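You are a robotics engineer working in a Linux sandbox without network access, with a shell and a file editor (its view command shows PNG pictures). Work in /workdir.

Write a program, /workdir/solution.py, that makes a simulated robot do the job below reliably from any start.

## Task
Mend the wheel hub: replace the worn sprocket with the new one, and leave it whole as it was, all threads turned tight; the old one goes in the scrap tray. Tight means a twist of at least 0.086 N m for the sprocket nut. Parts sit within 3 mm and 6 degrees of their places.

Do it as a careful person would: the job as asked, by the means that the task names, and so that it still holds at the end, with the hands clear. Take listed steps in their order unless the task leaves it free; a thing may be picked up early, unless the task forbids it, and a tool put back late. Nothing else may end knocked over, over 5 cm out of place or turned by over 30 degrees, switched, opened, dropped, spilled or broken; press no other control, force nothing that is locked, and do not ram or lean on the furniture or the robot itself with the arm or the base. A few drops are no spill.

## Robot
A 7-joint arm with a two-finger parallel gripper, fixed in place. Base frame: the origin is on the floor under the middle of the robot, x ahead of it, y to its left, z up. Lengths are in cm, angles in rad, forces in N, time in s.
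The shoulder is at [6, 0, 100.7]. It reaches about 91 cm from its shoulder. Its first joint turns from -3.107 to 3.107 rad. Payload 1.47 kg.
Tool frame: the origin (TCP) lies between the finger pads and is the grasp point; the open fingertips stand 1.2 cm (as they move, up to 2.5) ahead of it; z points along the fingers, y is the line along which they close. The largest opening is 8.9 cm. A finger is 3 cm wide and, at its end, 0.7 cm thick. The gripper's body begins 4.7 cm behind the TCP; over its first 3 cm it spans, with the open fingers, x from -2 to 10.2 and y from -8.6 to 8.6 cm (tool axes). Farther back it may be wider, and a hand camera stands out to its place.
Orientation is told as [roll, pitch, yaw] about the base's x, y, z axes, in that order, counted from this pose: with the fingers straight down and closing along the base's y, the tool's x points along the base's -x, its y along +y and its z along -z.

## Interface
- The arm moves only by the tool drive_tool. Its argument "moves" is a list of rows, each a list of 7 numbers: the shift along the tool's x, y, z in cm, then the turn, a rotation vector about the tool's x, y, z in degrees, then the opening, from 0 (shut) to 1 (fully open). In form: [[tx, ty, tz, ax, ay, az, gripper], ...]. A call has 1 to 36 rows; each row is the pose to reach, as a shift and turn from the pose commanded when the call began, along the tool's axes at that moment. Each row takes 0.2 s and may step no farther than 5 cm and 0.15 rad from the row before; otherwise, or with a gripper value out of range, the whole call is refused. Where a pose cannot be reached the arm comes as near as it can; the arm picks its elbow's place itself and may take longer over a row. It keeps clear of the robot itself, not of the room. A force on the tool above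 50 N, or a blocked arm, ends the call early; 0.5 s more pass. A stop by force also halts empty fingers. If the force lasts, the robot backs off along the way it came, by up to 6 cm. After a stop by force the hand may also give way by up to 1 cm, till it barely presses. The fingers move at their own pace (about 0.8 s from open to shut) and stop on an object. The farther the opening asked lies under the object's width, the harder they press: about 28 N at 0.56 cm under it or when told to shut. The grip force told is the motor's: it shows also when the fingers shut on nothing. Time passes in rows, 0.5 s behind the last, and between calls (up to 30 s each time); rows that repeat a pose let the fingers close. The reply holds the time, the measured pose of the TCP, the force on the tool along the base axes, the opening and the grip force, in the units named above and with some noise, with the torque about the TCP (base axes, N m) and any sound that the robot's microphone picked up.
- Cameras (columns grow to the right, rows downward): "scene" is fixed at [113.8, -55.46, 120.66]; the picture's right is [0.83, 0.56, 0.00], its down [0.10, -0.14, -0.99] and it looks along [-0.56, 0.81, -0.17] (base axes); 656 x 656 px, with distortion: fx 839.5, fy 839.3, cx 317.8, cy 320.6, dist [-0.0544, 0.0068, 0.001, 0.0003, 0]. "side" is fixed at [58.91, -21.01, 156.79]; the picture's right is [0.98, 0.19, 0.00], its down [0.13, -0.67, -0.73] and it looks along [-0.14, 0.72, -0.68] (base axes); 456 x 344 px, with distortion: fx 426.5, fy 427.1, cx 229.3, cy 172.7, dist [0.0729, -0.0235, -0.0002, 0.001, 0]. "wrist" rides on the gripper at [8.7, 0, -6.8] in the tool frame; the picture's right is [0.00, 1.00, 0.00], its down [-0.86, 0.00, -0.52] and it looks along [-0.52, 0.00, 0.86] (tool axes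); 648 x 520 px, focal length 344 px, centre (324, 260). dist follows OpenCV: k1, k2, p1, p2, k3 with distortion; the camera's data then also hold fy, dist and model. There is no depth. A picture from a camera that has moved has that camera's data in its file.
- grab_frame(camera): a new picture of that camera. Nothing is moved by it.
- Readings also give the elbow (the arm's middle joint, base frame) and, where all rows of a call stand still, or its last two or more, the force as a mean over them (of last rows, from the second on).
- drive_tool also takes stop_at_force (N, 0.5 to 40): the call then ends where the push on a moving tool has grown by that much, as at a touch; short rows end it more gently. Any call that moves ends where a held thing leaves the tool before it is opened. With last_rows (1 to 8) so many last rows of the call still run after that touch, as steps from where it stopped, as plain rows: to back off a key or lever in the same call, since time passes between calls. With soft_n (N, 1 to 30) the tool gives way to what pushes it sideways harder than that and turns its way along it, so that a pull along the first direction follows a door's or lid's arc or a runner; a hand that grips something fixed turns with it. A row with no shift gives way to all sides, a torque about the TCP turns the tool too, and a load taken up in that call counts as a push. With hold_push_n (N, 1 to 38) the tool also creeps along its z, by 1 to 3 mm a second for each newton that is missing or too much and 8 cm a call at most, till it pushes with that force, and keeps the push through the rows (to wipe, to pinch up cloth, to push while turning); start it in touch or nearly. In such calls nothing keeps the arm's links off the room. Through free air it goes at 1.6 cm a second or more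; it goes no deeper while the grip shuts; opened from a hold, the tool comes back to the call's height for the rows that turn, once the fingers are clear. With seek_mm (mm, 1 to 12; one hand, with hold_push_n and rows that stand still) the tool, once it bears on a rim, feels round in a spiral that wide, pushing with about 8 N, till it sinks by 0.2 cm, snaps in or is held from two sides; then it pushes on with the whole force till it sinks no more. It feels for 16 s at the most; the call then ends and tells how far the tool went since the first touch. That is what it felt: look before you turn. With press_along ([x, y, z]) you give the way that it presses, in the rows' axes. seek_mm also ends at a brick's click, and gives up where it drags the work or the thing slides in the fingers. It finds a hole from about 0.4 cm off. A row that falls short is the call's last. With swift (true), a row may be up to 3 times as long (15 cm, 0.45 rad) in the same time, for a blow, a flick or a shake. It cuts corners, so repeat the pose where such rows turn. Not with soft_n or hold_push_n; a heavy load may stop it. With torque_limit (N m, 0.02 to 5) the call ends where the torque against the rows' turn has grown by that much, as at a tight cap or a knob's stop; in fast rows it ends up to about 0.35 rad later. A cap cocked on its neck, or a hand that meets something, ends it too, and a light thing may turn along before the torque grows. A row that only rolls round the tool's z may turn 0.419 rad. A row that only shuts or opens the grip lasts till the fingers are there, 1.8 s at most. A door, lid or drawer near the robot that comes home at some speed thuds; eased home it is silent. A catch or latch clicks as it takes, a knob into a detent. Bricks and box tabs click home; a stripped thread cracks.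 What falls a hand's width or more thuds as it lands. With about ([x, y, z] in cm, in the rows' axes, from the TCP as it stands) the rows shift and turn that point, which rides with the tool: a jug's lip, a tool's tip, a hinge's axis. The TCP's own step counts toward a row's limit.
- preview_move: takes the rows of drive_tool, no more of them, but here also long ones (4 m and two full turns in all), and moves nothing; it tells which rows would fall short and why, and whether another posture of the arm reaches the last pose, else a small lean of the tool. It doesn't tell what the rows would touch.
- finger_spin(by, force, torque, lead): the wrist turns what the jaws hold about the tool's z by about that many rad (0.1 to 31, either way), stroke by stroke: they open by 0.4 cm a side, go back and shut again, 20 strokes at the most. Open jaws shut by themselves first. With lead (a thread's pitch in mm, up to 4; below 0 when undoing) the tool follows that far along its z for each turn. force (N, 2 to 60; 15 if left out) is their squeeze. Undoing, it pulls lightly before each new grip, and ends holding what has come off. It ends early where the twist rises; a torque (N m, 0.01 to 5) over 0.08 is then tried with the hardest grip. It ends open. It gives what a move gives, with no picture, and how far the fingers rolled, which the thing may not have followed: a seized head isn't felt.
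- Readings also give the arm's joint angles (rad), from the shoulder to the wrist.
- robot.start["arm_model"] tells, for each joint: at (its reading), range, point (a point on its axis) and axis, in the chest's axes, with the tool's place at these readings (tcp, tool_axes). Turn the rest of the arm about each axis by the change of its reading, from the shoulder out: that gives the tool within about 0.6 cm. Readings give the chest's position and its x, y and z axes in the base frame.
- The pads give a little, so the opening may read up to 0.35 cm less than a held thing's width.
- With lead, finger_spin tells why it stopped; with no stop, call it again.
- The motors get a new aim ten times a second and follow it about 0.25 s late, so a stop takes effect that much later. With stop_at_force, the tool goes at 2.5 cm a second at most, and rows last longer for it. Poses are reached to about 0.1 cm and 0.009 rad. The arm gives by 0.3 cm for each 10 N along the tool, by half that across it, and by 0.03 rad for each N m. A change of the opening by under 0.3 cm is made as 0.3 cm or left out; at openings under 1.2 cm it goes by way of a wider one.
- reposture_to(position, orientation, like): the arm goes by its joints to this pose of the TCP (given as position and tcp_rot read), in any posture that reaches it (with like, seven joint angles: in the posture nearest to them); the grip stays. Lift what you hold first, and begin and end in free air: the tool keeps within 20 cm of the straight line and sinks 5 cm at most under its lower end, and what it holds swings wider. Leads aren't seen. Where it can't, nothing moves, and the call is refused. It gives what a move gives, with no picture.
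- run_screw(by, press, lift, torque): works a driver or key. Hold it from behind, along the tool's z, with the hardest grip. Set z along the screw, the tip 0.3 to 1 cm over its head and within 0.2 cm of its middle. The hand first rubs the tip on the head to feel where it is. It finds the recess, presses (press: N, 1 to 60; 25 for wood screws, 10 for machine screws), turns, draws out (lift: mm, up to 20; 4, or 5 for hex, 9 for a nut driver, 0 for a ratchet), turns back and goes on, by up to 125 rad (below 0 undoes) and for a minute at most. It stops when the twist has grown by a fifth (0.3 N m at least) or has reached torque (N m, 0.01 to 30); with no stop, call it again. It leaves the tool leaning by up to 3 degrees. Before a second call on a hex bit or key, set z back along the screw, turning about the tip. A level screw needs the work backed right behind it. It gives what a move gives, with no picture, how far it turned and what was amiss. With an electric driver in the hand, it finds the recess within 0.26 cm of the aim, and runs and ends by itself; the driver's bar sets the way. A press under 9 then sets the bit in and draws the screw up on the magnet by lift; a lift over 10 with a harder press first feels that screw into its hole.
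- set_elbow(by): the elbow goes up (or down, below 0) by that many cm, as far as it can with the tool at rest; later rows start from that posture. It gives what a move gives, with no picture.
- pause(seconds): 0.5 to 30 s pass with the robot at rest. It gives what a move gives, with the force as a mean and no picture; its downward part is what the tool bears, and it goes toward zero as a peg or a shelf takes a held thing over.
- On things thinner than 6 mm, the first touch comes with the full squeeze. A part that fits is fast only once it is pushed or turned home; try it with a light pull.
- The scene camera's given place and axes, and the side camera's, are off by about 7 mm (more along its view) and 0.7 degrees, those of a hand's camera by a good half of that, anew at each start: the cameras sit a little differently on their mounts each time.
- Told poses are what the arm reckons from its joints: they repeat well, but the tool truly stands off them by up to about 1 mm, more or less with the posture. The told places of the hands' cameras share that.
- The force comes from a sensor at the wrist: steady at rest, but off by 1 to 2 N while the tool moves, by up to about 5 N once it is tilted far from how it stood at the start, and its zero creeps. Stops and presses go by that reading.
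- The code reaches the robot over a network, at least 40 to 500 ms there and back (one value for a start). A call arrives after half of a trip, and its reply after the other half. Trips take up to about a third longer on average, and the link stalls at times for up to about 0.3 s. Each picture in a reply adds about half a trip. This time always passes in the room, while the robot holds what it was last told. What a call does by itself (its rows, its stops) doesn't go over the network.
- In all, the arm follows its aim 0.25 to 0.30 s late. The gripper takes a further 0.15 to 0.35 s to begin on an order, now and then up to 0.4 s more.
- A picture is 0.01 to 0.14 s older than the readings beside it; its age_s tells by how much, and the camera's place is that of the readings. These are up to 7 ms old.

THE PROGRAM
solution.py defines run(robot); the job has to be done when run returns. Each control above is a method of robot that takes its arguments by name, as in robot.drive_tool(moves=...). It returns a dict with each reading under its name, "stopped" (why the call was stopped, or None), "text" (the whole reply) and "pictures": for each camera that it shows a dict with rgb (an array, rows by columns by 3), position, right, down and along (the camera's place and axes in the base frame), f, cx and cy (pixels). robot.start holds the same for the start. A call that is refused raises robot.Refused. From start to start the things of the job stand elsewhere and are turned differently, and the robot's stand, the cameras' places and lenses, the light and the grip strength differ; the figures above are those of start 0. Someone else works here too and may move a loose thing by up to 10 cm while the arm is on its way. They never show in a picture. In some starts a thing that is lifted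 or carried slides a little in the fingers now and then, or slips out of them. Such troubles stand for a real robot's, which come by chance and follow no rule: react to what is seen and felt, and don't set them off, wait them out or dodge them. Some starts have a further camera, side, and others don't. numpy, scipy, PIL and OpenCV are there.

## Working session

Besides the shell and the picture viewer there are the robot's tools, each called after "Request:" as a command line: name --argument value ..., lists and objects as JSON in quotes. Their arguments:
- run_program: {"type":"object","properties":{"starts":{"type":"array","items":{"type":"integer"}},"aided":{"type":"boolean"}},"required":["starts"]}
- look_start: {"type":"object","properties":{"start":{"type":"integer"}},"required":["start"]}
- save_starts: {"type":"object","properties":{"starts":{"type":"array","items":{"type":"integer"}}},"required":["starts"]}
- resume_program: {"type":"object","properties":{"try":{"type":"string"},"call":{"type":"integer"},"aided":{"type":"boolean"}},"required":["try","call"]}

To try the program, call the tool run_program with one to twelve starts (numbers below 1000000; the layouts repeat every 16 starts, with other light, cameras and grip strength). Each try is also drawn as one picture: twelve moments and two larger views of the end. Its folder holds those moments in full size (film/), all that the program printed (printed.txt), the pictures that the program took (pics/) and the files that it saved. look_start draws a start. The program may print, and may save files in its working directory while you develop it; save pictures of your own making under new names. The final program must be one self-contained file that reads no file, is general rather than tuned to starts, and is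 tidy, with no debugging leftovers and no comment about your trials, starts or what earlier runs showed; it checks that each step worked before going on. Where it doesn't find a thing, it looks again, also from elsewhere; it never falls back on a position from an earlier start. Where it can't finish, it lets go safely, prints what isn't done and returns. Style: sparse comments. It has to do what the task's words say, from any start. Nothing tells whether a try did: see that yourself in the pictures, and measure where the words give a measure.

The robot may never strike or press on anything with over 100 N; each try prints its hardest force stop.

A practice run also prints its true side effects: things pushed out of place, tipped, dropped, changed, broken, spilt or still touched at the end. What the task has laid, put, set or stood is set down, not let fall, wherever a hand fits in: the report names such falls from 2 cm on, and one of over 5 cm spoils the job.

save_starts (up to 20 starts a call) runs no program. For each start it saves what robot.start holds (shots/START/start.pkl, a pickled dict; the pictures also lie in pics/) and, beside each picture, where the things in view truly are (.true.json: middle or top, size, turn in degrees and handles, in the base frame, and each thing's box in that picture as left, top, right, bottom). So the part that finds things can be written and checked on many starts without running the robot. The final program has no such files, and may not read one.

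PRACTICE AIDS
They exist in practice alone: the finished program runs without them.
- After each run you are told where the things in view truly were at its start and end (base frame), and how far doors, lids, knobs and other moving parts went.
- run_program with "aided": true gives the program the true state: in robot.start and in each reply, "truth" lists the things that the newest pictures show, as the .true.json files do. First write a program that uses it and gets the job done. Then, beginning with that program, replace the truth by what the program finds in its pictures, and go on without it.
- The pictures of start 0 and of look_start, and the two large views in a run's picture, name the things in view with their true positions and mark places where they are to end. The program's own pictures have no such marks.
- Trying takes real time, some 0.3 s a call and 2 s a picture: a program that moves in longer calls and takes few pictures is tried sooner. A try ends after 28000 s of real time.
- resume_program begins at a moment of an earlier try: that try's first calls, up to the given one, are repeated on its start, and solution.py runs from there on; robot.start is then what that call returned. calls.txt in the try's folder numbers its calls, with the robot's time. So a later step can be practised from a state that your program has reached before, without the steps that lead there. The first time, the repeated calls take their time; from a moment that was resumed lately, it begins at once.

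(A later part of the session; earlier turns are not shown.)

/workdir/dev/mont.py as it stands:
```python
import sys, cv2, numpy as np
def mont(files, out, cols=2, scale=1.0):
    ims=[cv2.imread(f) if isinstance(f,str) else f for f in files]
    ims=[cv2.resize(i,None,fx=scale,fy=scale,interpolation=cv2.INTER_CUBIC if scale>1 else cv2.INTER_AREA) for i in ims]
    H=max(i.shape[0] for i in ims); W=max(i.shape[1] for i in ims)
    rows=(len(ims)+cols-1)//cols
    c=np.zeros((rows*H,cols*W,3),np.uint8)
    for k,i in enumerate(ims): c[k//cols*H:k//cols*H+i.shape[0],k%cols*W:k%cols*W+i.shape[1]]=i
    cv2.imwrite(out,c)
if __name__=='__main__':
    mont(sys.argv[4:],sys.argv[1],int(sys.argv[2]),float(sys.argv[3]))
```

```bash
cd /workdir; cat dev/p5_job.py; cat dev/harness.py; cat dev/lib.py; cat dev/show.sh
```

```text
def spot_sprocket(view, name, point, heights, half, scale=3.0, turns=12):
    return max((match_sprocket(view, name, level(at_height(point, z), 0), half, scale, turns) for z in heights),
               key=lambda match: match[0])


def nearest_turn(pose, yaw):
    """The sprocket's pose, turned by whole quarters to lie nearest to yaw."""
    quarters = round(wrap(yaw - pose.yaw) / (np.pi / 2))
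    return pose * level([0, 0, 0], quarters * np.pi / 2)


class Job:
    def __init__(self, robot):
        self.robot, self.arm = robot, Arm(robot)
        self.hub = self.tray = None
        self.sprockets, self.nuts, self.fitted = {}, {}, set()
        self.steps = [("find the hub, the tray and the new sprocket", self.survey),
                      ("take the nuts off", self.remove_nuts),
                      ("lay the worn sprocket in the scrap tray", self.scrap_worn),
                      ("put the new sprocket on the hub", self.mount_new),
                      ("run the nuts on", self.fit_nuts),
                      ("tighten the nuts", self.tighten_nuts),
                      ("check the finished work", self.inspect)]

    @property
    def top(self):
        return self.hub.p[2]

    @property
    def bench(self):
        return self.top - HUB_HEIGHT

    def stud(self, k):
        return self.hub.apply(STUD_CIRCLE * heading(np.pi / 4 + k * np.pi / 2))

    def travel(self, goal):
        self.arm.travel(goal, self.top + 5.5)

    def look_at(self, point, height, facing=None):
        self.travel(downward(point + height * UP, facing))
        return self.arm.look()

    # Finding things

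    def survey(self):
        self.measure_hub(self.find_hub())
        self.find_tray()
        self.find_sprocket("new")
        self.choose_parking()

    def glimpses(self):
        """Batches of pictures to find the hub in: those of the start, then others from the hand's camera."""
        yield self.robot.start["pictures"].values()
        start = self.arm.pose.p
        for offset in (0, 0.7, -0.7, 1.4, -1.4, 2.1, -2.1):
            point = at_height(SHOULDER + 32 * heading(np.array(np.clip(azimuth(start) + offset, -2.8, 2.8))), start[2] + 5)
            try:
                self.arm.swing_to(downward(point, pitch=0.7))
            except self.robot.Refused:
                continue
            yield [self.arm.picture()]

    def find_hub(self):
        heights = SHOULDER[2] + np.arange(-30, 12, 3.0)
        for pictures in self.glimpses():
            guesses = [spot_sprocket(View(picture), "worn", SHOULDER + [14, 0, 0], heights, 80, 1.5, 4) for picture in pictures]
            for score, guess in sorted(guesses, key=lambda match: -match[0]):
                if score < 0.33:
                    break
                try:
                    self.arm.swing_to(downward(guess.p + 23 * UP))
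                except self.robot.Refused:
                    continue
                self.arm.jaws(OPEN)
                view = self.arm.look()
                score, pose = spot_sprocket(view, "worn", guess.p, guess.p[2] + np.arange(-9, 8, 1.5), 20)
                pose, share = fit_sprocket(view, pose, False, firm=(0, 0, 0, 100, 100, 0))
                if score > 0.4 and share > 0.3:
                    self.arm.cast = view.cast
                    return level(pose.p, pose.yaw)
        raise Stuck("the hub is nowhere to be seen")

    def measure_hub(self, guess):
        """Views the hub from all round, for its pose and for how the hand's camera sits on its mount."""
        arm, facing = self.arm, azimuth(guess.p)
        for _ in range(2):
            pictures, tools = [], []
            for roll, height, pitch in ((0, 20, 0), (0, 9, 0), (2.1, 9, 0), (0, 12, 0.45), (-2.1, 9, 0), (-2.1, 16, 0), (-1, 9, 0.35)):
                arm.reach(eased(downward(guess.p + height * UP, facing + roll, pitch)))
                pictures.append(arm.picture())
                tools.append(arm.pose)
            offset = camera_offset(pictures, tools)
            arm.camera_offset = arm.camera_offset + offset
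            pictures = [{**picture, "position": picture["position"] - offset} for picture in pictures]
            views, poses = [], []
            for picture in pictures:
                view = View(picture, cast=arm.cast)
                pose, share = fit_sprocket(view, nearest_turn(match_sprocket(view, "worn", guess, 14)[1], guess.yaw), False)
                if share > 0.3:
                    views.append(view)
                    poses.append(pose)
            if len(views) >= 5:
                arm.mount, hub, residual = calibrate(views, poses)
                if residual < 0.6:
                    self.hub = self.sprockets["worn"] = level(hub.p, hub.yaw)
                    self.views = [View(picture, arm.mount, arm.cast) for picture in pictures]
                    self.room = bare_bench(self.views, level(at_height(hub.p, self.bench), 0), 40, 15)
                    return
        raise Stuck("the hub can't be measured")

    def lookouts(self, guess, height):
        """Views from over the guess, then from places round it and round the hub."""
        yield self.look_at(guess, height)
        for centre, radius in ((guess, 9), (self.hub.p, 18)):
            for angle in azimuth(centre) + np.pi * np.array([1, 0.5, -0.5]):
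                yield self.look_at(at_height(centre + radius * heading(angle), guess[2]), height + 4)

    def find_tray(self):
        rim = level(at_height(self.hub.p, self.bench + TRAY_RIM), 0)
        guess = self.tray or max((match_tray(view, rim, 35) for view in self.views), key=lambda match: match[0])[1]
        for view in self.lookouts(guess.p, 24):
            score, pose = match_tray(view, level(guess.p, 0), 35)
            if score > 0.4 and apart(pose.p, self.arm.pose.p) > 3:
                score, pose = match_tray(self.look_at(pose.p, 24), level(pose.p, 0), 10)
            if score > 0.4:
                self.tray = pose
                return
        raise Stuck("the scrap tray can't be found")

    def find_sprocket(self, name):
        heights = self.bench + np.array([THICK, THICK + RACK_HEIGHT, 3.2, HUB_HEIGHT, HUB_HEIGHT + 1.5])
        guess = self.sprockets.get(name) or max(
            (spot_sprocket(view, name, self.hub.p, heights[1:2], 45) for view in self.views), key=lambda match: match[0])[1]
        for view in self.lookouts(guess.p, 20):
            score, pose = spot_sprocket(view, name, guess.p, heights, 35)
            if score < 0.3:
                continue
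            view = self.look_at(pose.p, 10)
            score, pose = spot_sprocket(view, name, pose.p, pose.p[2] + np.arange(-2, 2.5, 1.0), 15)
            pose, share = fit_sprocket(view, pose, apart(pose.p, self.hub.p) > 3)
            if share > 0.4:
                self.sprockets[name] = pose
                return pose
        raise Stuck(f"the {name} sprocket can't be found")

    def room_at(self, point):
        column, row = np.clip(np.round((point - self.hub.p)[:2] * 2).astype(int) + 80, 0, 160)
        return self.room[row, column]

    def choose_parking(self):
        def arc(angle):
            return [at_height(self.hub.p + 17.5 * heading(angle + 0.24 * k), self.bench) for k in range(4)]

        def merit(spots):
            return min(10, *map(self.room_at, spots)) - 0.03 * apart(np.mean(spots, 0), SHOULDER)

        self.parking = max(map(arc, np.radians(np.arange(0, 360, 4))), key=merit)
        if min(map(self.room_at, self.parking)) < 2.5:
            raise Stuck("there is no free place on the bench for the nuts")

    def facing_at(self, point, flat=None):
        """A facing for the hand at a nut: square to its flats, and with the camera where there is room."""
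        def merit(facing):
            outline = downward(point, facing).apply([[10, 0, 0], [5, 0, 0], [0, 5, 0], [0, -5, 0]])
            crowding = sum(max(0, TIP + 4 - apart(p, self.hub.p)) for p in outline) if point[2] < self.top - 2 else 0
            return 0.3 * min(7, self.room_at(outline[0])) - abs(wrap(facing - azimuth(point))) - crowding

        first = azimuth(point) + (0 if flat is None else wrap(flat - azimuth(point), np.pi / 3))
        return max(first + np.pi / 3 * np.arange(-2, 2.1, 0.25 if flat is None else 1), key=merit)

    # Nuts

    def straddle(self, k, roll):
        """Sets the open jaws round the nut that is seated on stud k, with the wrist near that roll."""
        arm, point = self.arm, self.stud(k) + NUT_HEIGHT * UP
        facing = azimuth(point) + roll
        arm.opening = AROUND_NUT
        self.travel(downward(point + 5 * UP, facing))
        seen = self.nut_below(point, 0.5, 0.3)
        if seen:
            facing += wrap(seen[2] - facing, np.pi / 3)
        arm.reach(downward(point + 3.0 * UP, facing), 0.06)
        if arm.lower(point[2] + NUT_GRASP + 0.05, step=0.2):
            raise Stuck("the jaws don't go down round a nut")

    def unscrew(self):
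        """Turns the nut between the jaws till it is off and held."""
        arm = self.arm
        while arm.pose.p[2] < self.top + STUD + NUT_HEIGHT + NUT_GRASP + 0.6:
            turned, why = arm.spin(-31, 0.3)
            if "come off" in why:
                break
            if turned < 0.5:
                raise Stuck("a nut won't turn")
        if not arm.grasp(SHUT, 1.0, 1.9):
            raise Slipped
        if arm.shift(1.2 * UP, 0.2, feel=8):
            raise Stuck("a nut won't come off its stud")

    def set_nut_down(self, k):
        arm, spot = self.arm, self.parking[k]
        held = NUT_HEIGHT + NUT_GRASP
        self.travel(downward(spot + (held + 2.5) * UP, self.facing_at(spot)))
        if not arm.lower(spot[2] + held + 0.6, step=0.4) and not arm.lower(spot[2] + FINGERTIP - 0.3):
            raise Stuck("there is no bench under the nut")
        arm.jaws(AROUND_NUT)
        self.nuts[k] = at_height(arm.pose.p, spot[2] + NUT_HEIGHT)
        arm.shift(3 * UP, 1.0)
        return self.nut_below(self.nuts[k], 1.0) is not None

    def nut_below(self, point, half, least=0.42):
        found = match_nuts(self.arm.look(), level(point, 0), half, least=least)
        return found[0] if found else None

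    def find_nut(self, k):
        """Where nut k stands, with the direction of a flat."""
        guess = self.nuts[k]
        others = [p for j, p in self.nuts.items() if j != k]
        self.arm.opening = OPEN
        for view in self.lookouts(at_height(guess, self.bench), 16):
            found = []
            for z in (self.bench, self.top):
                found += [nut for nut in match_nuts(view, level(at_height(guess, z + NUT_HEIGHT), 0), 18, 20.0, 0.45)
                          if (apart(nut[1], self.hub.p) < TIP) == (z == self.top) and all(apart(nut[1], p) > 1.2 for p in others)]
            if found:
                return max(found, key=lambda nut: nut[0] - 0.02 * apart(nut[1], guess))[1:]
        raise Stuck("a nut can't be found")

    def pick_nut(self, k):
        """Takes up nut k and tells where it sits in the hand."""
        arm = self.arm
        for _ in range(6):
            point, flat = self.find_nut(k)
            self.nuts[k] = point
            facing = self.facing_at(point, flat)
            arm.opening = AROUND_NUT
            self.travel(downward(point + 3.6 * UP, facing))
            seen = self.nut_below(point, 1.0)
            if not seen:
                continue
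            point = self.nuts[k] = seen[1]
            arm.reach(downward(point + 3.0 * UP, facing), 0.05)
            if arm.lower(point[2] + NUT_GRASP - 0.05, step=0.2) or not arm.grasp(SHUT, 1.1, 1.45):
                arm.jaws(AROUND_NUT)
                arm.shift(3 * UP)
                continue
            seen = self.nut_below(point, 0.6)
            return arm.pose.inverse().apply(seen[1] if seen else point)
        raise Stuck("a nut can't be picked up")

    def persist(self, k, attempt):
        """Repeats the attempt on nut k till it succeeds, also where the nut slips out of the fingers."""
        for again in range(6):
            try:
                if attempt(k, again):
                    return
            except Slipped:
                self.nuts[k] = self.arm.pose.p
                self.arm.jaws(AROUND_NUT)
                self.arm.shift(3 * UP)
        raise Stuck("a nut doesn't get to its place")

    def remove_nut(self, k, again):
        if again:
            self.pick_nut(k)
        else:
            self.straddle(k, -1.2)
            self.unscrew()
        return self.set_nut_down(k)

    def remove_nuts(self):
        self.nuts = {k: self.stud(k) for k in range(4)}
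        for k in (0, 2, 1, 3):
            self.persist(k, self.remove_nut)

    def start_nut(self, k, in_hand):
        """Sets the held nut on stud k. Tells whether the thread has taken it."""
        arm = self.arm
        tip = self.stud(k) + (STUD + NUT_HEIGHT) * UP
        tool = downward(tip, azimuth(tip) + 1.2)
        self.travel(Pose(tip + 0.7 * UP - tool.R @ in_hand, tool.R))
        for seek in (None, 3, 5):
            seen = match_nuts(arm.look(), arm.pose * Pose(in_hand, REST), 0.8, least=0.35)
            if seen and np.linalg.norm(arm.pose.inverse().apply(seen[0][1]) - in_hand) > 0.12:
                return False
            arm.reach(Pose(tip + 0.4 * UP - tool.R @ in_hand, tool.R), 0.04)
            if not arm.lower(arm.pose.p[2] - 1.0):
                return False
            arm.press(8, seek)
            if arm.shift(0.7 * UP, 0.1, feel=5):
                return True
        return False

    def run_down(self):
        """Turns the started nut on. Tells whether it got snug at the thread's end."""
        arm, total = self.arm, 0.0
        while total < 2 * np.pi * (STUD + 0.3) / PITCH:
            turned, why = arm.spin(31, SNUG)
            total += max(turned, 5)
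            if "torque" in why:
                return arm.pose.p[2] < self.top + NUT_HEIGHT + NUT_GRASP + 0.3
        return False

    def fit_nut(self, k, again):
        arm = self.arm
        if not self.start_nut(k, self.pick_nut(k)):
            self.set_nut_down(k)
            return False
        self.nuts[k] = self.stud(k)
        if not self.run_down():
            self.unscrew()
            self.set_nut_down(k)
            return False
        arm.jaws(AROUND_NUT)
        arm.shift(2.5 * UP, 0.5)
        return True

    def fit_nuts(self):
        for k in (0, 2, 1, 3):
            self.persist(k, self.fit_nut)

    def tighten_nuts(self):
        for k in (0, 2, 1, 3):
            self.straddle(k, 1.0)
            if not any("torque" in self.arm.spin(4, TIGHT)[1] for _ in range(3)):
                raise Stuck("a nut doesn't get tight")
            self.arm.jaws(AROUND_NUT)
            self.arm.shift(2.5 * UP, 0.5)

    # Sprockets

    def pick_sprocket(self, name):
        """Grips the sprocket through two windows and lifts it clear."""
        arm = self.arm
        for _ in range(6):
            arm.opening = OPEN
            pose = self.find_sprocket(name)
            bare = apart(pose.p, self.hub.p) > 3
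            pose = nearest_turn(level(pose.p, pose.yaw) if pose.tilt < 0.06 else pose, azimuth(pose.p))
            hover = pose.inverse() * eased(pose * downward(3.2 * UP, 0), pitch_only=True)
            self.travel(pose * hover)
            seen, share = fit_sprocket(arm.look(), pose, bare, 0.4)
            if share < 0.4 or apart(seen.p, pose.p) > 0.5:
                continue
            pose = level(seen.p, seen.yaw) if seen.tilt < 0.06 else seen
            arm.reach(pose * Pose(2.0 * UP, hover.R), 0.07)
            if arm.move(pose * Pose(0.5 * UP, hover.R), 0.15, feel=3):
                arm.shift(0.12 * UP)
            self.in_hand = arm.pose.inverse() * pose
            if self.in_hand.p[2] < 1.0 and arm.grasp(ON_SPROCKET, WEB - 0.35, WEB + 0.3) and not arm.shift(2.2 * UP, 0.2, feel=15):
                return
            arm.jaws(OPEN)
            arm.shift(4 * UP, 1.0)
        raise Stuck(f"the {name} sprocket can't be picked up")

    def held_sprocket(self):
        """The held sprocket's pose in the tool frame."""
        arm = self.arm
        view = arm.look()
        guess = arm.pose * self.in_hand
        pose, share = max((fit_sprocket(view, guess.nudged(np.array([x, 0, 0, 0, 0, 0])), True) for x in (0, -0.7, 0.7)),
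                          key=lambda fit: fit[1])
        if share > 0.3:
            self.in_hand = arm.pose.inverse() * pose
        return self.in_hand

    def carry(self, pose):
        """Brings the held sprocket to the pose, by a quarter turn of it that suits the wrist."""
        in_hand = self.held_sprocket()
        pose = nearest_turn(pose, azimuth(pose.p))
        self.arm.travel(pose * in_hand.inverse(), self.top + 3.8)
        return pose

    def lay_in_tray(self):
        arm = self.arm
        for _ in range(4):
            self.carry(level(self.tray.p + 5 * UP, self.tray.yaw))
            view = arm.look()
            score, tray = match_tray(view, level(self.tray.p, 0), 12, view.paint("worn"))
            floor = self.bench + TRAY_FLOOR + THICK + self.held_sprocket().p[2]
            if arm.lower(floor + 0.8, 4, 0.3):
                arm.shift(3 * UP)
                continue
            arm.lower(floor - 0.5, 4)
            return True
        return False

    def seat_on_hub(self):
        arm = self.arm
        seat = self.carry(level(self.hub.p + (STUD + THICK + 1.0) * UP, self.hub.yaw))
        seat = level(self.hub.p, seat.yaw)
        for _ in range(4):
            in_hand = self.held_sprocket()
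            home = seat * in_hand.inverse()
            arm.reach(Pose(home.p + (STUD + THICK + 0.4) * UP, home.R), 0.04)
            arm.lower(home.p[2] - 0.3, 4)
            if arm.pose.p[2] > home.p[2] + 0.15:
                arm.press(10, 3)
            if arm.pose.p[2] < home.p[2] + 0.2:
                return True
            arm.lower(home.p[2] + STUD + THICK + 0.8, 15, 0.2)
        return False

    def deliver(self, name, place, arrived):
        for _ in range(5):
            try:
                self.pick_sprocket(name)
                if not place():
                    raise Stuck(f"the {name} sprocket doesn't go into its place")
            except Slipped:
                pass
            self.sprockets[name] = level(at_height(self.arm.pose.p, min(self.arm.pose.p[2], self.top)), 0)
            self.arm.jaws(OPEN)
            self.arm.shift(4 * UP, 1.0)
            if arrived():
                return
        raise Stuck(f"the {name} sprocket doesn't stay in its place")

    def worn_in_tray(self):
        pose = self.find_sprocket("worn")
        self.find_tray()
        return np.abs(self.tray.inverse().apply(pose.p)[:2]).max() < 3 and pose.p[2] < self.bench + 1.6 and pose.tilt < 0.1

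    def new_on_hub(self):
        pose = self.find_sprocket("new")
        return np.linalg.norm(pose.p - self.hub.p) < 0.3 and pose.tilt < 0.05 and abs(wrap(pose.yaw - self.hub.yaw, np.pi / 2)) < 0.06

    def scrap_worn(self):
        self.arm.opening = OPEN
        self.find_tray()
        self.deliver("worn", self.lay_in_tray, self.worn_in_tray)

    def mount_new(self):
        self.deliver("new", self.seat_on_hub, self.new_on_hub)

    def inspect(self):
        self.arm.opening = OPEN
        if not self.worn_in_tray() or not self.new_on_hub():
            raise Stuck("a sprocket has left its place")

    def withdraw(self):
        """Sets down what is held and takes the hand out of the way."""
        arm = self.arm
        if self.hub is None:
            return
        if arm.held:
            arm.held = None
            arm.lower(self.bench + 1, 4, 0.3)
            arm.jaws(AROUND_NUT if arm.width < 3 else OPEN)
        arm.rise(self.top + 15)


def run(robot):
    job = Job(robot)
    try:
        while job.steps:
            job.steps[0][1]()
            job.steps.pop(0)
        print("The new sprocket is on, its nuts are tight, and the worn one lies in the scrap tray.")
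    except (Stuck, Slipped, robot.Refused) as why:
        print(f"Stopped: {why}. Not done: {'; '.join(name for name, _ in job.steps)}.")
    job.withdraw()


# ---- development harness ----
import sys as _sys, pickle as _pickle, traceback as _tb, time as _time
_LOG = open('log.txt', 'w')
def log(*x): print(*x, file=_LOG, flush=True)
np.set_printoptions(precision=3, suppress=True, linewidth=200)
def _where():
    f = _sys._getframe(2); names = []
    while f:
        if 'self' in f.f_locals and type(f.f_locals['self']).__name__ in ('Job', 'Arm') and f.f_code.co_name not in ('drive', '<genexpr>', 'persist', 'picture'):
            names.append(f.f_code.co_name)
        f = f.f_back
    return '/'.join(reversed(names[:4]))
class _Proxy:
    def __init__(s, robot):
        s._r = robot; s.start = robot.start; s.Refused = robot.Refused; s.n = 0; s.pics = []; s.last = robot.start; s.seen = {}; s.job = None
    def __getattr__(s, name):
        fn = getattr(s._r, name)
        def call(**kw):
            rep = fn(**kw); s.n += 1
            if name == 'grab_frame':
                for cam, pic in rep['pictures'].items():
                    s.pics.append(dict(n=s.n, where=_where(), cam=cam, pic={**pic, 'rgb': cv2.imencode('.png', pic['rgb'])[1]}, truth=rep.get('truth'),
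                                       last={k: v for k, v in s.last.items() if k in ('position', 'tcp_rot', 'grip_width', 'clock')}))
                log(f"{s.n:4d} PIC#{len(s.pics)-1} {_where()}")
                tr = [t for t in rep.get('truth') or [] if 'centre' in t and ('sprocket' in t['name'] or 'tray' in t['name'])]
                new = [t for t in tr if (t['name'], tuple(t['centre']), t['tilt']) not in s.seen]
                for t in new: s.seen[(t['name'], tuple(t['centre']), t['tilt'])] = 1
                if new: log('        TRUTH', '; '.join(f"{t['name']} {t['centre']} y{t['yaw']} t{t['tilt']}" for t in new))
                return rep
            s.last = rep
            opts = {k: v for k, v in kw.items() if k not in ('moves', 'position', 'orientation', 'like')}
            extra = {k: v for k, v in rep.items() if k in ('fingers rolled', 'the tool went since the first touch', 'sound', 'sounds', 'heard')}
            odd = [k for k in rep if k not in ('clock','position','tcp_rot','ft_force','mean force','wrist_torque','grip_width','grasp_force','joint angles','elbow','chest position','chest axes','text','truth','pictures','stopped','fingers rolled','strokes','the tool went since the first touch') and not k.startswith(('joints allow','stopped in row'))]
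            st = (rep['stopped'] or '').replace('the force on the tool changed by as much as was asked', 'TOUCH').split('; the commanded pose')[0]
            log(f"{s.n:4d} {_where()} t={rep['clock']} p={rep['position']} r={rep['tcp_rot']} F={rep.get('mean force', rep['ft_force'])} Tz={rep['wrist_torque'][2]} w={rep['grip_width']} j7={rep['joint angles'][6]}",
                opts or '', extra or '', {k: rep[k] for k in odd} or '', st and 'STOP ' + st[:200])
            return rep
        return call
def _fmt(x):
    if isinstance(x, Pose): return f"Pose({x.p}, yaw {np.degrees(x.yaw):.1f}, tilt {np.degrees(x.tilt):.1f})"
    if isinstance(x, (tuple, list)): return '(' + ', '.join(map(_fmt, x[:5])) + ')'
    if isinstance(x, (float, np.floating)): return f"{x:.2f}"
    return str(x)
def _spy(name):
    fn = globals()[name]
    def f(*a, **k):
        r = fn(*a, **k); log('        ', name, _fmt(r)); return r
    globals()[name] = f
for _n in ('fit_sprocket', 'match_tray', 'match_nuts', 'calibrate', 'spot_sprocket'): _spy(_n)
def _spym(name):
    fn = getattr(Job, name)
    def f(self, *a, **k):
        try: r = fn(self, *a, **k)
        except Exception as e: log('     !!', name, a[:1], repr(e)); raise
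        log('     ==', name, _fmt([x for x in a if not callable(x)]), '->', _fmt(r)); return r
    setattr(Job, name, f)
for _n in [n for n in ('pick_nut', 'find_nut', 'start_nut', 'run_down', 'set_nut_down', 'held_sprocket', 'seat_on_hub', 'lay_in_tray', 'worn_in_tray', 'new_on_hub', 'find_sprocket', 'pick_sprocket', 'straddle', 'unscrew') if hasattr(Job, n)]: _spym(_n)
_run = run; _init = Job.__init__; _jobs = []
def _keep(self, robot): _init(self, robot); _jobs.append(self)
Job.__init__ = _keep
def run(robot):
    p = _Proxy(robot); t0 = _time.time()
    try: _run(p)
    except Exception: print(_tb.format_exc()[-900:]); log(_tb.format_exc())
    j = _jobs[0]
    log('wall', _time.time() - t0, 'cpu', _time.process_time(), 'hub', _fmt(j.hub), 'parking', getattr(j, 'parking', None))
    _pickle.dump(dict(pics=p.pics, mount=j.arm.mount, cast=j.arm.cast, hub=j.hub and (j.hub.p, j.hub.R)), open('log.pkl', 'wb'))
import sys,pickle,glob; sys.path.insert(0,'dev')
exec(open('dev/final.py').read())
from mont import mont
np.set_printoptions(precision=3,suppress=True,linewidth=200)
def load(d):
    L=pickle.load(open(d+'/log.pkl','rb'))
    for p in L['pics']: p['pic']['rgb']=cv2.imdecode(p['pic']['rgb'],1)
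    return L
def tool_of(p): return Pose(p['last']['position'],Rotation.from_euler('xyz',p['last']['tcp_rot']).as_matrix()@REST)
#!/bin/bash
# show.sh run from to [width]
awk -v a=$2 -v b=$3 '{ if ($1 ~ /^[0-9]+$/) n=$1; if (n>=a && n<=b) print }' runs/$1/log.txt | sed -e "s/{'stop_at_force': \([0-9.]*\)}/feel\1/; s/stopped in //; s/travel\/travel/travel/; s/\/move / /; s/sprocket nut/nut/g" | cut -c1-${4:-200}
```

```bash
cd /workdir; ls runs; ls runs/013_start204 runs/013_start204/film | head -50; cat runs/013_start204/printed.txt | head -20; nproc; free -g
```

```text
002_start14
003_start14
004_start14
005_start14
006_start16
006_start17
006_start19
006_start20
006_start24
006_start31
007_start14
008_start14
011_start14
012_start200
012_start201
012_start202
012_start203
013_start204
013_start205
013_start206
013_start207
runs/013_start204:
calls.txt
film
film.png
log.pkl
log.txt
pics
printed.txt
solution.py

runs/013_start204/film:
00_0s.png
01_24s.png
02_40s.png
03_189s.png
04_245s.png
05_419s.png
06_514s.png
07_655s.png
08_840s.png
09_989s.png
10_1115s.png
11_1241s.png
Stopped: the arm can't get to where it has to. Not done: run the nuts on; tighten the nuts; check the finished work.
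2
               total        used        free      shared  buff/cache   available
Mem:               3           0           3           0           0           3
Swap:              0           0           0
```

View /workdir/start0/pics/000_side.png

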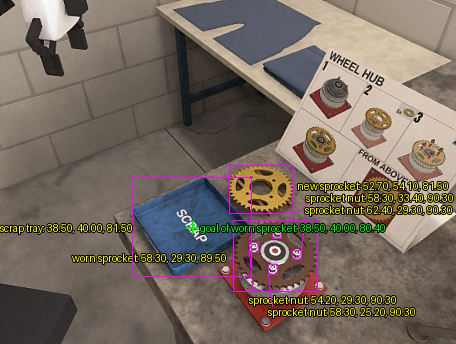

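```bash
cd /workdir; ls pics shots | head -80; dev/show.sh 013_start204 160 230 230
```

```text
pics:
a.png
b.png
m_scene0.png
m_scene1.png
m_side0.png
m_side1.png
m_wrist0.png
m_wrist1.png

shots:
0
1
10
100
101
102
103
104
105
106
107
108
109
11
110
111
112
113
114
115
116
117
118
119
12
120
121
122
123
124
125
126
127
128
129
13
130
131
132
133
134
135
136
137
138
139
14
15
2
3
4
5
6
7
8
9
 160 pick_nut/lower/shift t=943.1 p=[62.7, 12.45, 82.67] r=[0.007, 0.0, -2.91] F=[-0.2, 0.4, 0.3] Tz=0.0 w=2.72 j7=0.045 feel3.0   
 161 f/pick_nut/grasp/jaws t=945.8 p=[62.7, 12.44, 82.69] r=[0.005, 0.009, -2.909] F=[-0.27, 0.36, 0.49] Tz=0.0 w=1.32 j7=0.044    
 162 PIC#38 f/pick_nut/nut_below/look
         match_nuts ((0.71, [62.648 12.413 80.991], 0.28))
     == pick_nut (0) -> [-0.072  0.006  1.698]
 163 travel/rise t=947.7 p=[62.71, 12.38, 95.3] r=[0.005, 0.009, -2.909] F=[0.0, 0.5, 0.2] Tz=0.0 w=1.32 j7=0.023    
 164 travel/reach t=950.9 p=[58.31, 33.54, 95.35] r=[-0.002, 0.002, -1.375] F=[0.0, 0.4, 0.2] Tz=-0.01 w=1.32 j7=-1.059    
 165 travel/reach t=952.0 p=[58.32, 33.57, 94.13] r=[-0.002, 0.0, -1.368] F=[0.0, 0.5, 0.2] Tz=-0.01 w=1.32 j7=-1.065    
 166 PIC#39 fit_nut/f/start_nut/look
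        TRUTH nut [58.3, 33.5, 92.0] y-109.0 t1
         match_nuts ((0.80, [58.332 33.511 92.432], -1.35))
 167 f/start_nut/reach t=953.1 p=[58.29, 33.54, 93.81] r=[-0.002, 0.0, -1.368] F=[0.0, 0.4, 0.1] Tz=-0.02 w=1.32 j7=-1.063    
 168 start_nut/lower/shift t=955.2 p=[58.32, 33.52, 93.27] r=[-0.002, 0.002, -1.368] F=[-0.1, 0.3, 0.6] Tz=0.0 w=1.32 j7=-1.063 feel3.0   STOP row 8: TOUCH
 169 fit_nut/f/start_nut/press t=957.4 p=[58.31, 33.52, 93.26] r=[0.004, 0.002, -1.368] F=[-1.9, -1.04, 6.95] Tz=0.0 w=1.32 j7=-1.061 {'hold_push_n': 8, 'soft_n': 2}   
 170 f/start_nut/shift t=959.8 p=[58.31, 33.52, 93.27] r=[0.002, 0.002, -1.368] F=[3.3, 2.6, -1.0] Tz=-0.01 w=1.32 j7=-1.061 feel5   
 171 PIC#40 fit_nut/f/start_nut/look
        TRUTH nut [58.3, 33.5, 91.1] y-109.0 t0
         match_nuts ((0.86, [58.326 33.488 91.572], -1.34))
 172 f/start_nut/reach t=961.1 p=[58.23, 33.48, 93.87] r=[-0.007, 0.0, -1.377] F=[-0.2, 0.4, 0.1] Tz=-0.01 w=1.32 j7=-1.056    
 173 f/start_nut/reach t=962.2 p=[58.32, 33.51, 93.9] r=[-0.007, 0.0, -1.377] F=[-0.2, 0.4, 0.1] Tz=-0.01 w=1.32 j7=-1.056    
 174 f/start_nut/reach t=963.2 p=[58.31, 33.5, 93.83] r=[0.002, 0.002, -1.377] F=[-0.1, 0.4, 0.3] Tz=-0.01 w=1.32 j7=-1.056    
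 175 f/start_nut/reach t=964.2 p=[58.31, 33.51, 93.81] r=[0.002, 0.002, -1.377] F=[0.0, 0.4, 0.3] Tz=-0.01 w=1.32 j7=-1.056    
 176 f/start_nut/reach t=965.2 p=[58.28, 33.54, 93.77] r=[0.003, -0.007, -1.368] F=[0.0, 0.5, 0.3] Tz=-0.01 w=1.32 j7=-1.058    
 177 start_nut/lower/shift t=967.7 p=[58.3, 33.53, 93.28] r=[0.003, -0.007, -1.368] F=[0.0, 0.3, 0.8] Tz=-0.02 w=1.32 j7=-1.056 feel3.0   STOP row 9: TOUCH
 178 fit_nut/f/start_nut/press t=973.1 p=[58.28, 33.49, 93.25] r=[0.019, 0.009, -1.37] F=[-1.31, -0.71, 7.57] Tz=-0.03 w=1.32 j7=-1.059 {'hold_push_n': 8, 'seek_mm': 3} {'the tool went since the first touch': [-0.03, -0.04, -0.03]
 179 f/start_nut/shift t=975.5 p=[58.23, 33.47, 93.96] r=[0.019, 0.009, -1.37] F=[-0.1, 0.6, 0.1] Tz=-0.02 w=1.32 j7=-1.061 feel5   
 180 PIC#41 fit_nut/f/start_nut/look
        TRUTH nut [58.3, 33.5, 91.8] y-109.0 t0
         match_nuts ((0.87, [58.288 33.48  92.262], -1.37))
 181 f/start_nut/reach t=976.7 p=[58.27, 33.54, 93.83] r=[0.002, 0.003, -1.37] F=[-0.3, 0.5, 0.2] Tz=-0.01 w=1.32 j7=-1.063    
 182 f/start_nut/reach t=977.7 p=[58.38, 33.57, 93.79] r=[-0.004, -0.007, -1.37] F=[-0.2, 0.5, 0.1] Tz=-0.01 w=1.32 j7=-1.059    
 183 f/start_nut/reach t=978.7 p=[58.25, 33.51, 93.8] r=[0.002, 0.003, -1.377] F=[-0.2, 0.5, 0.2] Tz=-0.01 w=1.32 j7=-1.054    
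 184 f/start_nut/reach t=979.8 p=[58.4, 33.59, 93.77] r=[-0.005, 0.002, -1.368] F=[-0.2, 0.4, 0.2] Tz=-0.01 w=1.32 j7=-1.065    
 185 f/start_nut/reach t=980.8 p=[58.39, 33.57, 93.79] r=[-0.005, 0.002, -1.37] F=[-0.2, 0.4, 0.2] Tz=0.0 w=1.32 j7=-1.065    
 186 start_nut/lower/shift t=982.6 p=[58.31, 33.53, 93.27] r=[-0.002, -0.002, -1.374] F=[-0.2, 0.4, 0.3] Tz=0.0 w=1.32 j7=-1.056 feel3.0   STOP row 6: TOUCH
 187 fit_nut/f/start_nut/press t=988.5 p=[58.27, 33.5, 93.23] r=[0.017, 0.009, -1.372] F=[-1.15, -0.42, 7.46] Tz=-0.01 w=1.32 j7=-1.058 {'hold_push_n': 8, 'seek_mm': 5} {'the tool went since the first touch': [-0.03, -0.03, -0.03]
 188 f/start_nut/shift t=991.0 p=[58.25, 33.55, 94.0] r=[0.017, 0.009, -1.372] F=[-0.1, 0.6, 0.0] Tz=0.0 w=1.32 j7=-1.059 feel5   
     == start_nut (0, [-0.072  0.006  1.698]) -> False
 189 travel/rise t=992.0 p=[58.23, 33.51, 95.29] r=[0.016, 0.009, -1.372] F=[-0.2, 0.7, 0.0] Tz=-0.01 w=1.32 j7=-1.063    
 190 travel/reach t=995.4 p=[62.58, 12.34, 95.37] r=[0.003, 0.0, -2.925] F=[0.0, 0.6, 0.0] Tz=-0.01 w=1.32 j7=0.033    
 191 travel/reach t=997.0 p=[62.55, 12.37, 85.27] r=[0.003, 0.0, -2.923] F=[0.0, 0.6, 0.3] Tz=-0.01 w=1.32 j7=0.045    
 192 set_nut_down/lower/shift t=998.8 p=[62.56, 12.37, 83.4] r=[0.003, 0.0, -2.923] F=[-0.1, 0.5, 0.4] Tz=-0.01 w=1.32 j7=0.049 feel3.0   
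 193 set_nut_down/lower/shift t=1001.8 p=[62.58, 12.4, 82.71] r=[0.003, 0.0, -2.923] F=[-0.3, 0.5, 1.1] Tz=-0.01 w=1.32 j7=0.051 feel3.0   STOP row 12: TOUCH
 194 fit_nut/f/set_nut_down/jaws t=1004.2 p=[62.58, 12.4, 82.71] r=[0.003, 0.0, -2.923] F=[-0.05, 0.54, 0.39] Tz=-0.01 w=2.64 j7=0.051    
 195 f/set_nut_down/shift t=1005.8 p=[62.52, 12.37, 85.71] r=[0.003, 0.0, -2.923] F=[-0.1, 0.6, 0.2] Tz=-0.02 w=2.64 j7=0.045    
 196 PIC#42 f/set_nut_down/nut_below/look
        TRUTH nut [62.5, 12.4, 80.5] y162.0 t0
         match_nuts ((0.80, [62.556 12.37  80.991], 0.18))
     == set_nut_down (0) -> True
 197 travel/reach t=1007.6 p=[62.61, 12.41, 95.96] r=[-0.004, 0.002, -2.929] F=[0.0, 0.5, 0.5] Tz=-0.02 w=8.88 j7=0.031    
 198 PIC#43 find_nut/lookouts/look_at/look
         match_nuts ((0.84, [62.566 12.378 80.991], 0.23), (0.82, [66.29  13.83  80.991], 0.19), (0.79, [69.999 16.333 80.991], -0.05))
         match_nuts ()
     == find_nut (0) -> ([62.566 12.378 80.991], 0.23)
 199 travel/reach t=1010.0 p=[62.52, 12.31, 84.55] r=[-0.002, -0.004, -2.92] F=[-0.1, 0.9, 0.2] Tz=-0.01 w=2.68 j7=0.035    
 200 PIC#44 f/pick_nut/nut_below/look
         match_nuts ((0.86, [62.563 12.373 80.991], 0.19))
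 201 f/pick_nut/reach t=1011.2 p=[62.53, 12.32, 83.96] r=[-0.002, -0.004, -2.92] F=[-0.2, 0.7, 0.4] Tz=0.0 w=2.68 j7=0.035    
 202 f/pick_nut/reach t=1012.2 p=[62.65, 12.37, 83.99] r=[-0.004, -0.002, -2.92] F=[-0.3, 0.5, 0.5] Tz=0.0 w=2.68 j7=0.037    
 203 f/pick_nut/reach t=1013.2 p=[62.59, 12.48, 83.97] r=[0.005, 0.0, -2.911] F=[-0.3, 0.5, 0.3] Tz=-0.01 w=2.68 j7=0.038    
 204 f/pick_nut/reach t=1014.3 p=[62.52, 12.34, 83.98] r=[0.005, 0.0, -2.911] F=[-0.1, 0.6, 0.2] Tz=-0.01 w=2.68 j7=0.035    
 205 f/pick_nut/reach t=1015.3 p=[62.54, 12.34, 83.99] r=[-0.004, -0.002, -2.92] F=[-0.2, 0.5, 0.3] Tz=-0.01 w=2.68 j7=0.035    
 206 pick_nut/lower/shift t=1017.5 p=[62.53, 12.38, 82.8] r=[-0.004, -0.004, -2.92] F=[0.0, 0.5, 0.3] Tz=-0.01 w=2.68 j7=0.038 feel3.0   
 207 f/pick_nut/grasp/jaws t=1020.1 p=[62.53, 12.38, 82.8] r=[-0.004, -0.004, -2.92] F=[-0.06, 0.55, 0.32] Tz=-0.01 w=1.28 j7=0.038    
 208 PIC#45 f/pick_nut/nut_below/look
         match_nuts ((0.68, [62.493 12.398 80.991], 0.27))
     == pick_nut (0) -> [-0.025 -0.019  1.809]
 209 travel/rise t=1022.1 p=[62.49, 12.39, 95.28] r=[-0.002, 0.002, -2.92] F=[0.0, 0.6, 0.1] Tz=0.0 w=1.28 j7=0.024    
 210 travel/reach t=1025.3 p=[58.29, 33.55, 95.22] r=[0.0, 0.0, -1.369] F=[-0.2, 0.5, 0.2] Tz=-0.02 w=1.28 j7=-1.07    
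 211 travel/reach t=1026.3 p=[58.32, 33.54, 94.18] r=[0.0, 0.0, -1.37] F=[-0.1, 0.5, 0.0] Tz=-0.02 w=1.28 j7=-1.066    
 212 PIC#46 fit_nut/f/start_nut/look
        TRUTH nut [58.3, 33.5, 91.9] y-108.0 t0
         match_nuts ((0.85, [58.33  33.511 92.371], -1.37))
 213 f/start_nut/reach t=1027.5 p=[58.37, 33.42, 93.88] r=[0.0, 0.0, -1.369] F=[-0.1, 0.5, 0.1] Tz=-0.01 w=1.28 j7=-1.068    
 214 f/start_nut/reach t=1028.5 p=[58.28, 33.54, 93.88] r=[0.0, 0.0, -1.369] F=[-0.1, 0.5, 0.2] Tz=-0.01 w=1.28 j7=-1.066    
 215 f/start_nut/reach t=1029.5 p=[58.29, 33.52, 93.87] r=[0.0, 0.0, -1.377] F=[-0.1, 0.5, 0.2] Tz=0.0 w=1.28 j7=-1.058    
 216 f/start_nut/reach t=1030.5 p=[58.29, 33.53, 93.88] r=[0.0, 0.0, -1.377] F=[-0.2, 0.5, 0.2] Tz=0.0 w=1.28 j7=-1.058    
 217 f/start_nut/reach t=1031.5 p=[58.37, 33.46, 93.96] r=[0.0, 0.0, -1.368] F=[-0.2, 0.5, 0.2] Tz=0.0 w=1.28 j7=-1.068    
 218 start_nut/lower/shift t=1033.6 p=[58.31, 33.47, 93.36] r=[0.0, 0.0, -1.368] F=[-0.5, 0.4, 0.4] Tz=0.0 w=1.28 j7=-1.066 feel3.0   STOP row 8: TOUCH
 219 fit_nut/f/start_nut/press t=1035.8 p=[58.3, 33.46, 93.35] r=[0.005, 0.002, -1.368] F=[-2.8, -1.42, 6.86] Tz=0.0 w=1.28 j7=-1.065 {'hold_push_n': 8, 'soft_n': 2}   
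 220 f/start_nut/shift t=1038.2 p=[58.3, 33.46, 93.35] r=[0.003, 0.002, -1.368] F=[3.1, 2.6, -1.0] Tz=0.0 w=1.28 j7=-1.066 feel5   
 221 PIC#47 fit_nut/f/start_nut/look
         match_nuts ((0.86, [58.329 33.466 91.541], -1.33))
 222 f/start_nut/reach t=1039.4 p=[58.18, 33.4, 94.01] r=[0.0, 0.0, -1.379] F=[-0.3, 0.4, 0.4] Tz=0.0 w=1.28 j7=-1.059    
 223 f/start_nut/reach t=1040.4 p=[58.44, 33.51, 93.94] r=[0.002, 0.001, -1.368] F=[-0.2, 0.6, 0.3] Tz=0.0 w=1.28 j7=-1.068    
 224 f/start_nut/reach t=1041.4 p=[58.44, 33.5, 93.94] r=[0.002, 0.001, -1.37] F=[-0.2, 0.5, 0.4] Tz=0.0 w=1.28 j7=-1.068    
 225 f/start_nut/reach t=1042.4 p=[58.44, 33.5, 93.94] r=[0.002, 0.001, -1.37] F=[-0.2, 0.5, 0.1] Tz=0.0 w=1.28 j7=-1.068    
 226 f/start_nut/reach t=1043.5 p=[58.39, 33.59, 93.87] r=[-0.007, -0.002, -1.37] F=[-0.1, 0.5, 0.3] Tz=-0.01 w=1.28 j7=-1.066    
 227 start_nut/lower/shift t=1045.4 p=[58.34, 33.51, 93.36] r=[-0.007, -0.002, -1.37] F=[-1.4, -0.5, 1.3] Tz=0.01 w=1.28 j7=-1.066 feel3.0   STOP row 7: TOUCH
 228 fit_nut/f/start_nut/press t=1050.2 p=[58.29, 33.47, 93.33] r=[0.019, 0.011, -1.37] F=[-1.28, -0.51, 7.16] Tz=-0.01 w=1.32 j7=-1.065 {'hold_push_n': 8, 'seek_mm': 3} {'the tool went since the first touch': [-0.05, -0.04, -0.03
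 229 f/start_nut/shift t=1051.7 p=[58.3, 33.47, 93.33] r=[0.014, 0.007, -1.37] F=[0.2, 0.4, -0.3] Tz=0.0 w=1.28 j7=-1.065 feel5   STOP row 5: TOUCH
     == start_nut (0, [-0.025 -0.019  1.809]) -> True
 230 fit_nut/f/run_down/spin t=1115.0 p=[58.27, 33.49, 92.99] r=[-0.009, -0.031, 0.887] F=[-0.44, 0.72, 0.14] Tz=-0.01 w=2.12 j7=2.744 {'by': 31, 'torque': 0.11, 'lead': 1.25} {'fingers rolled': 19.722}  
```

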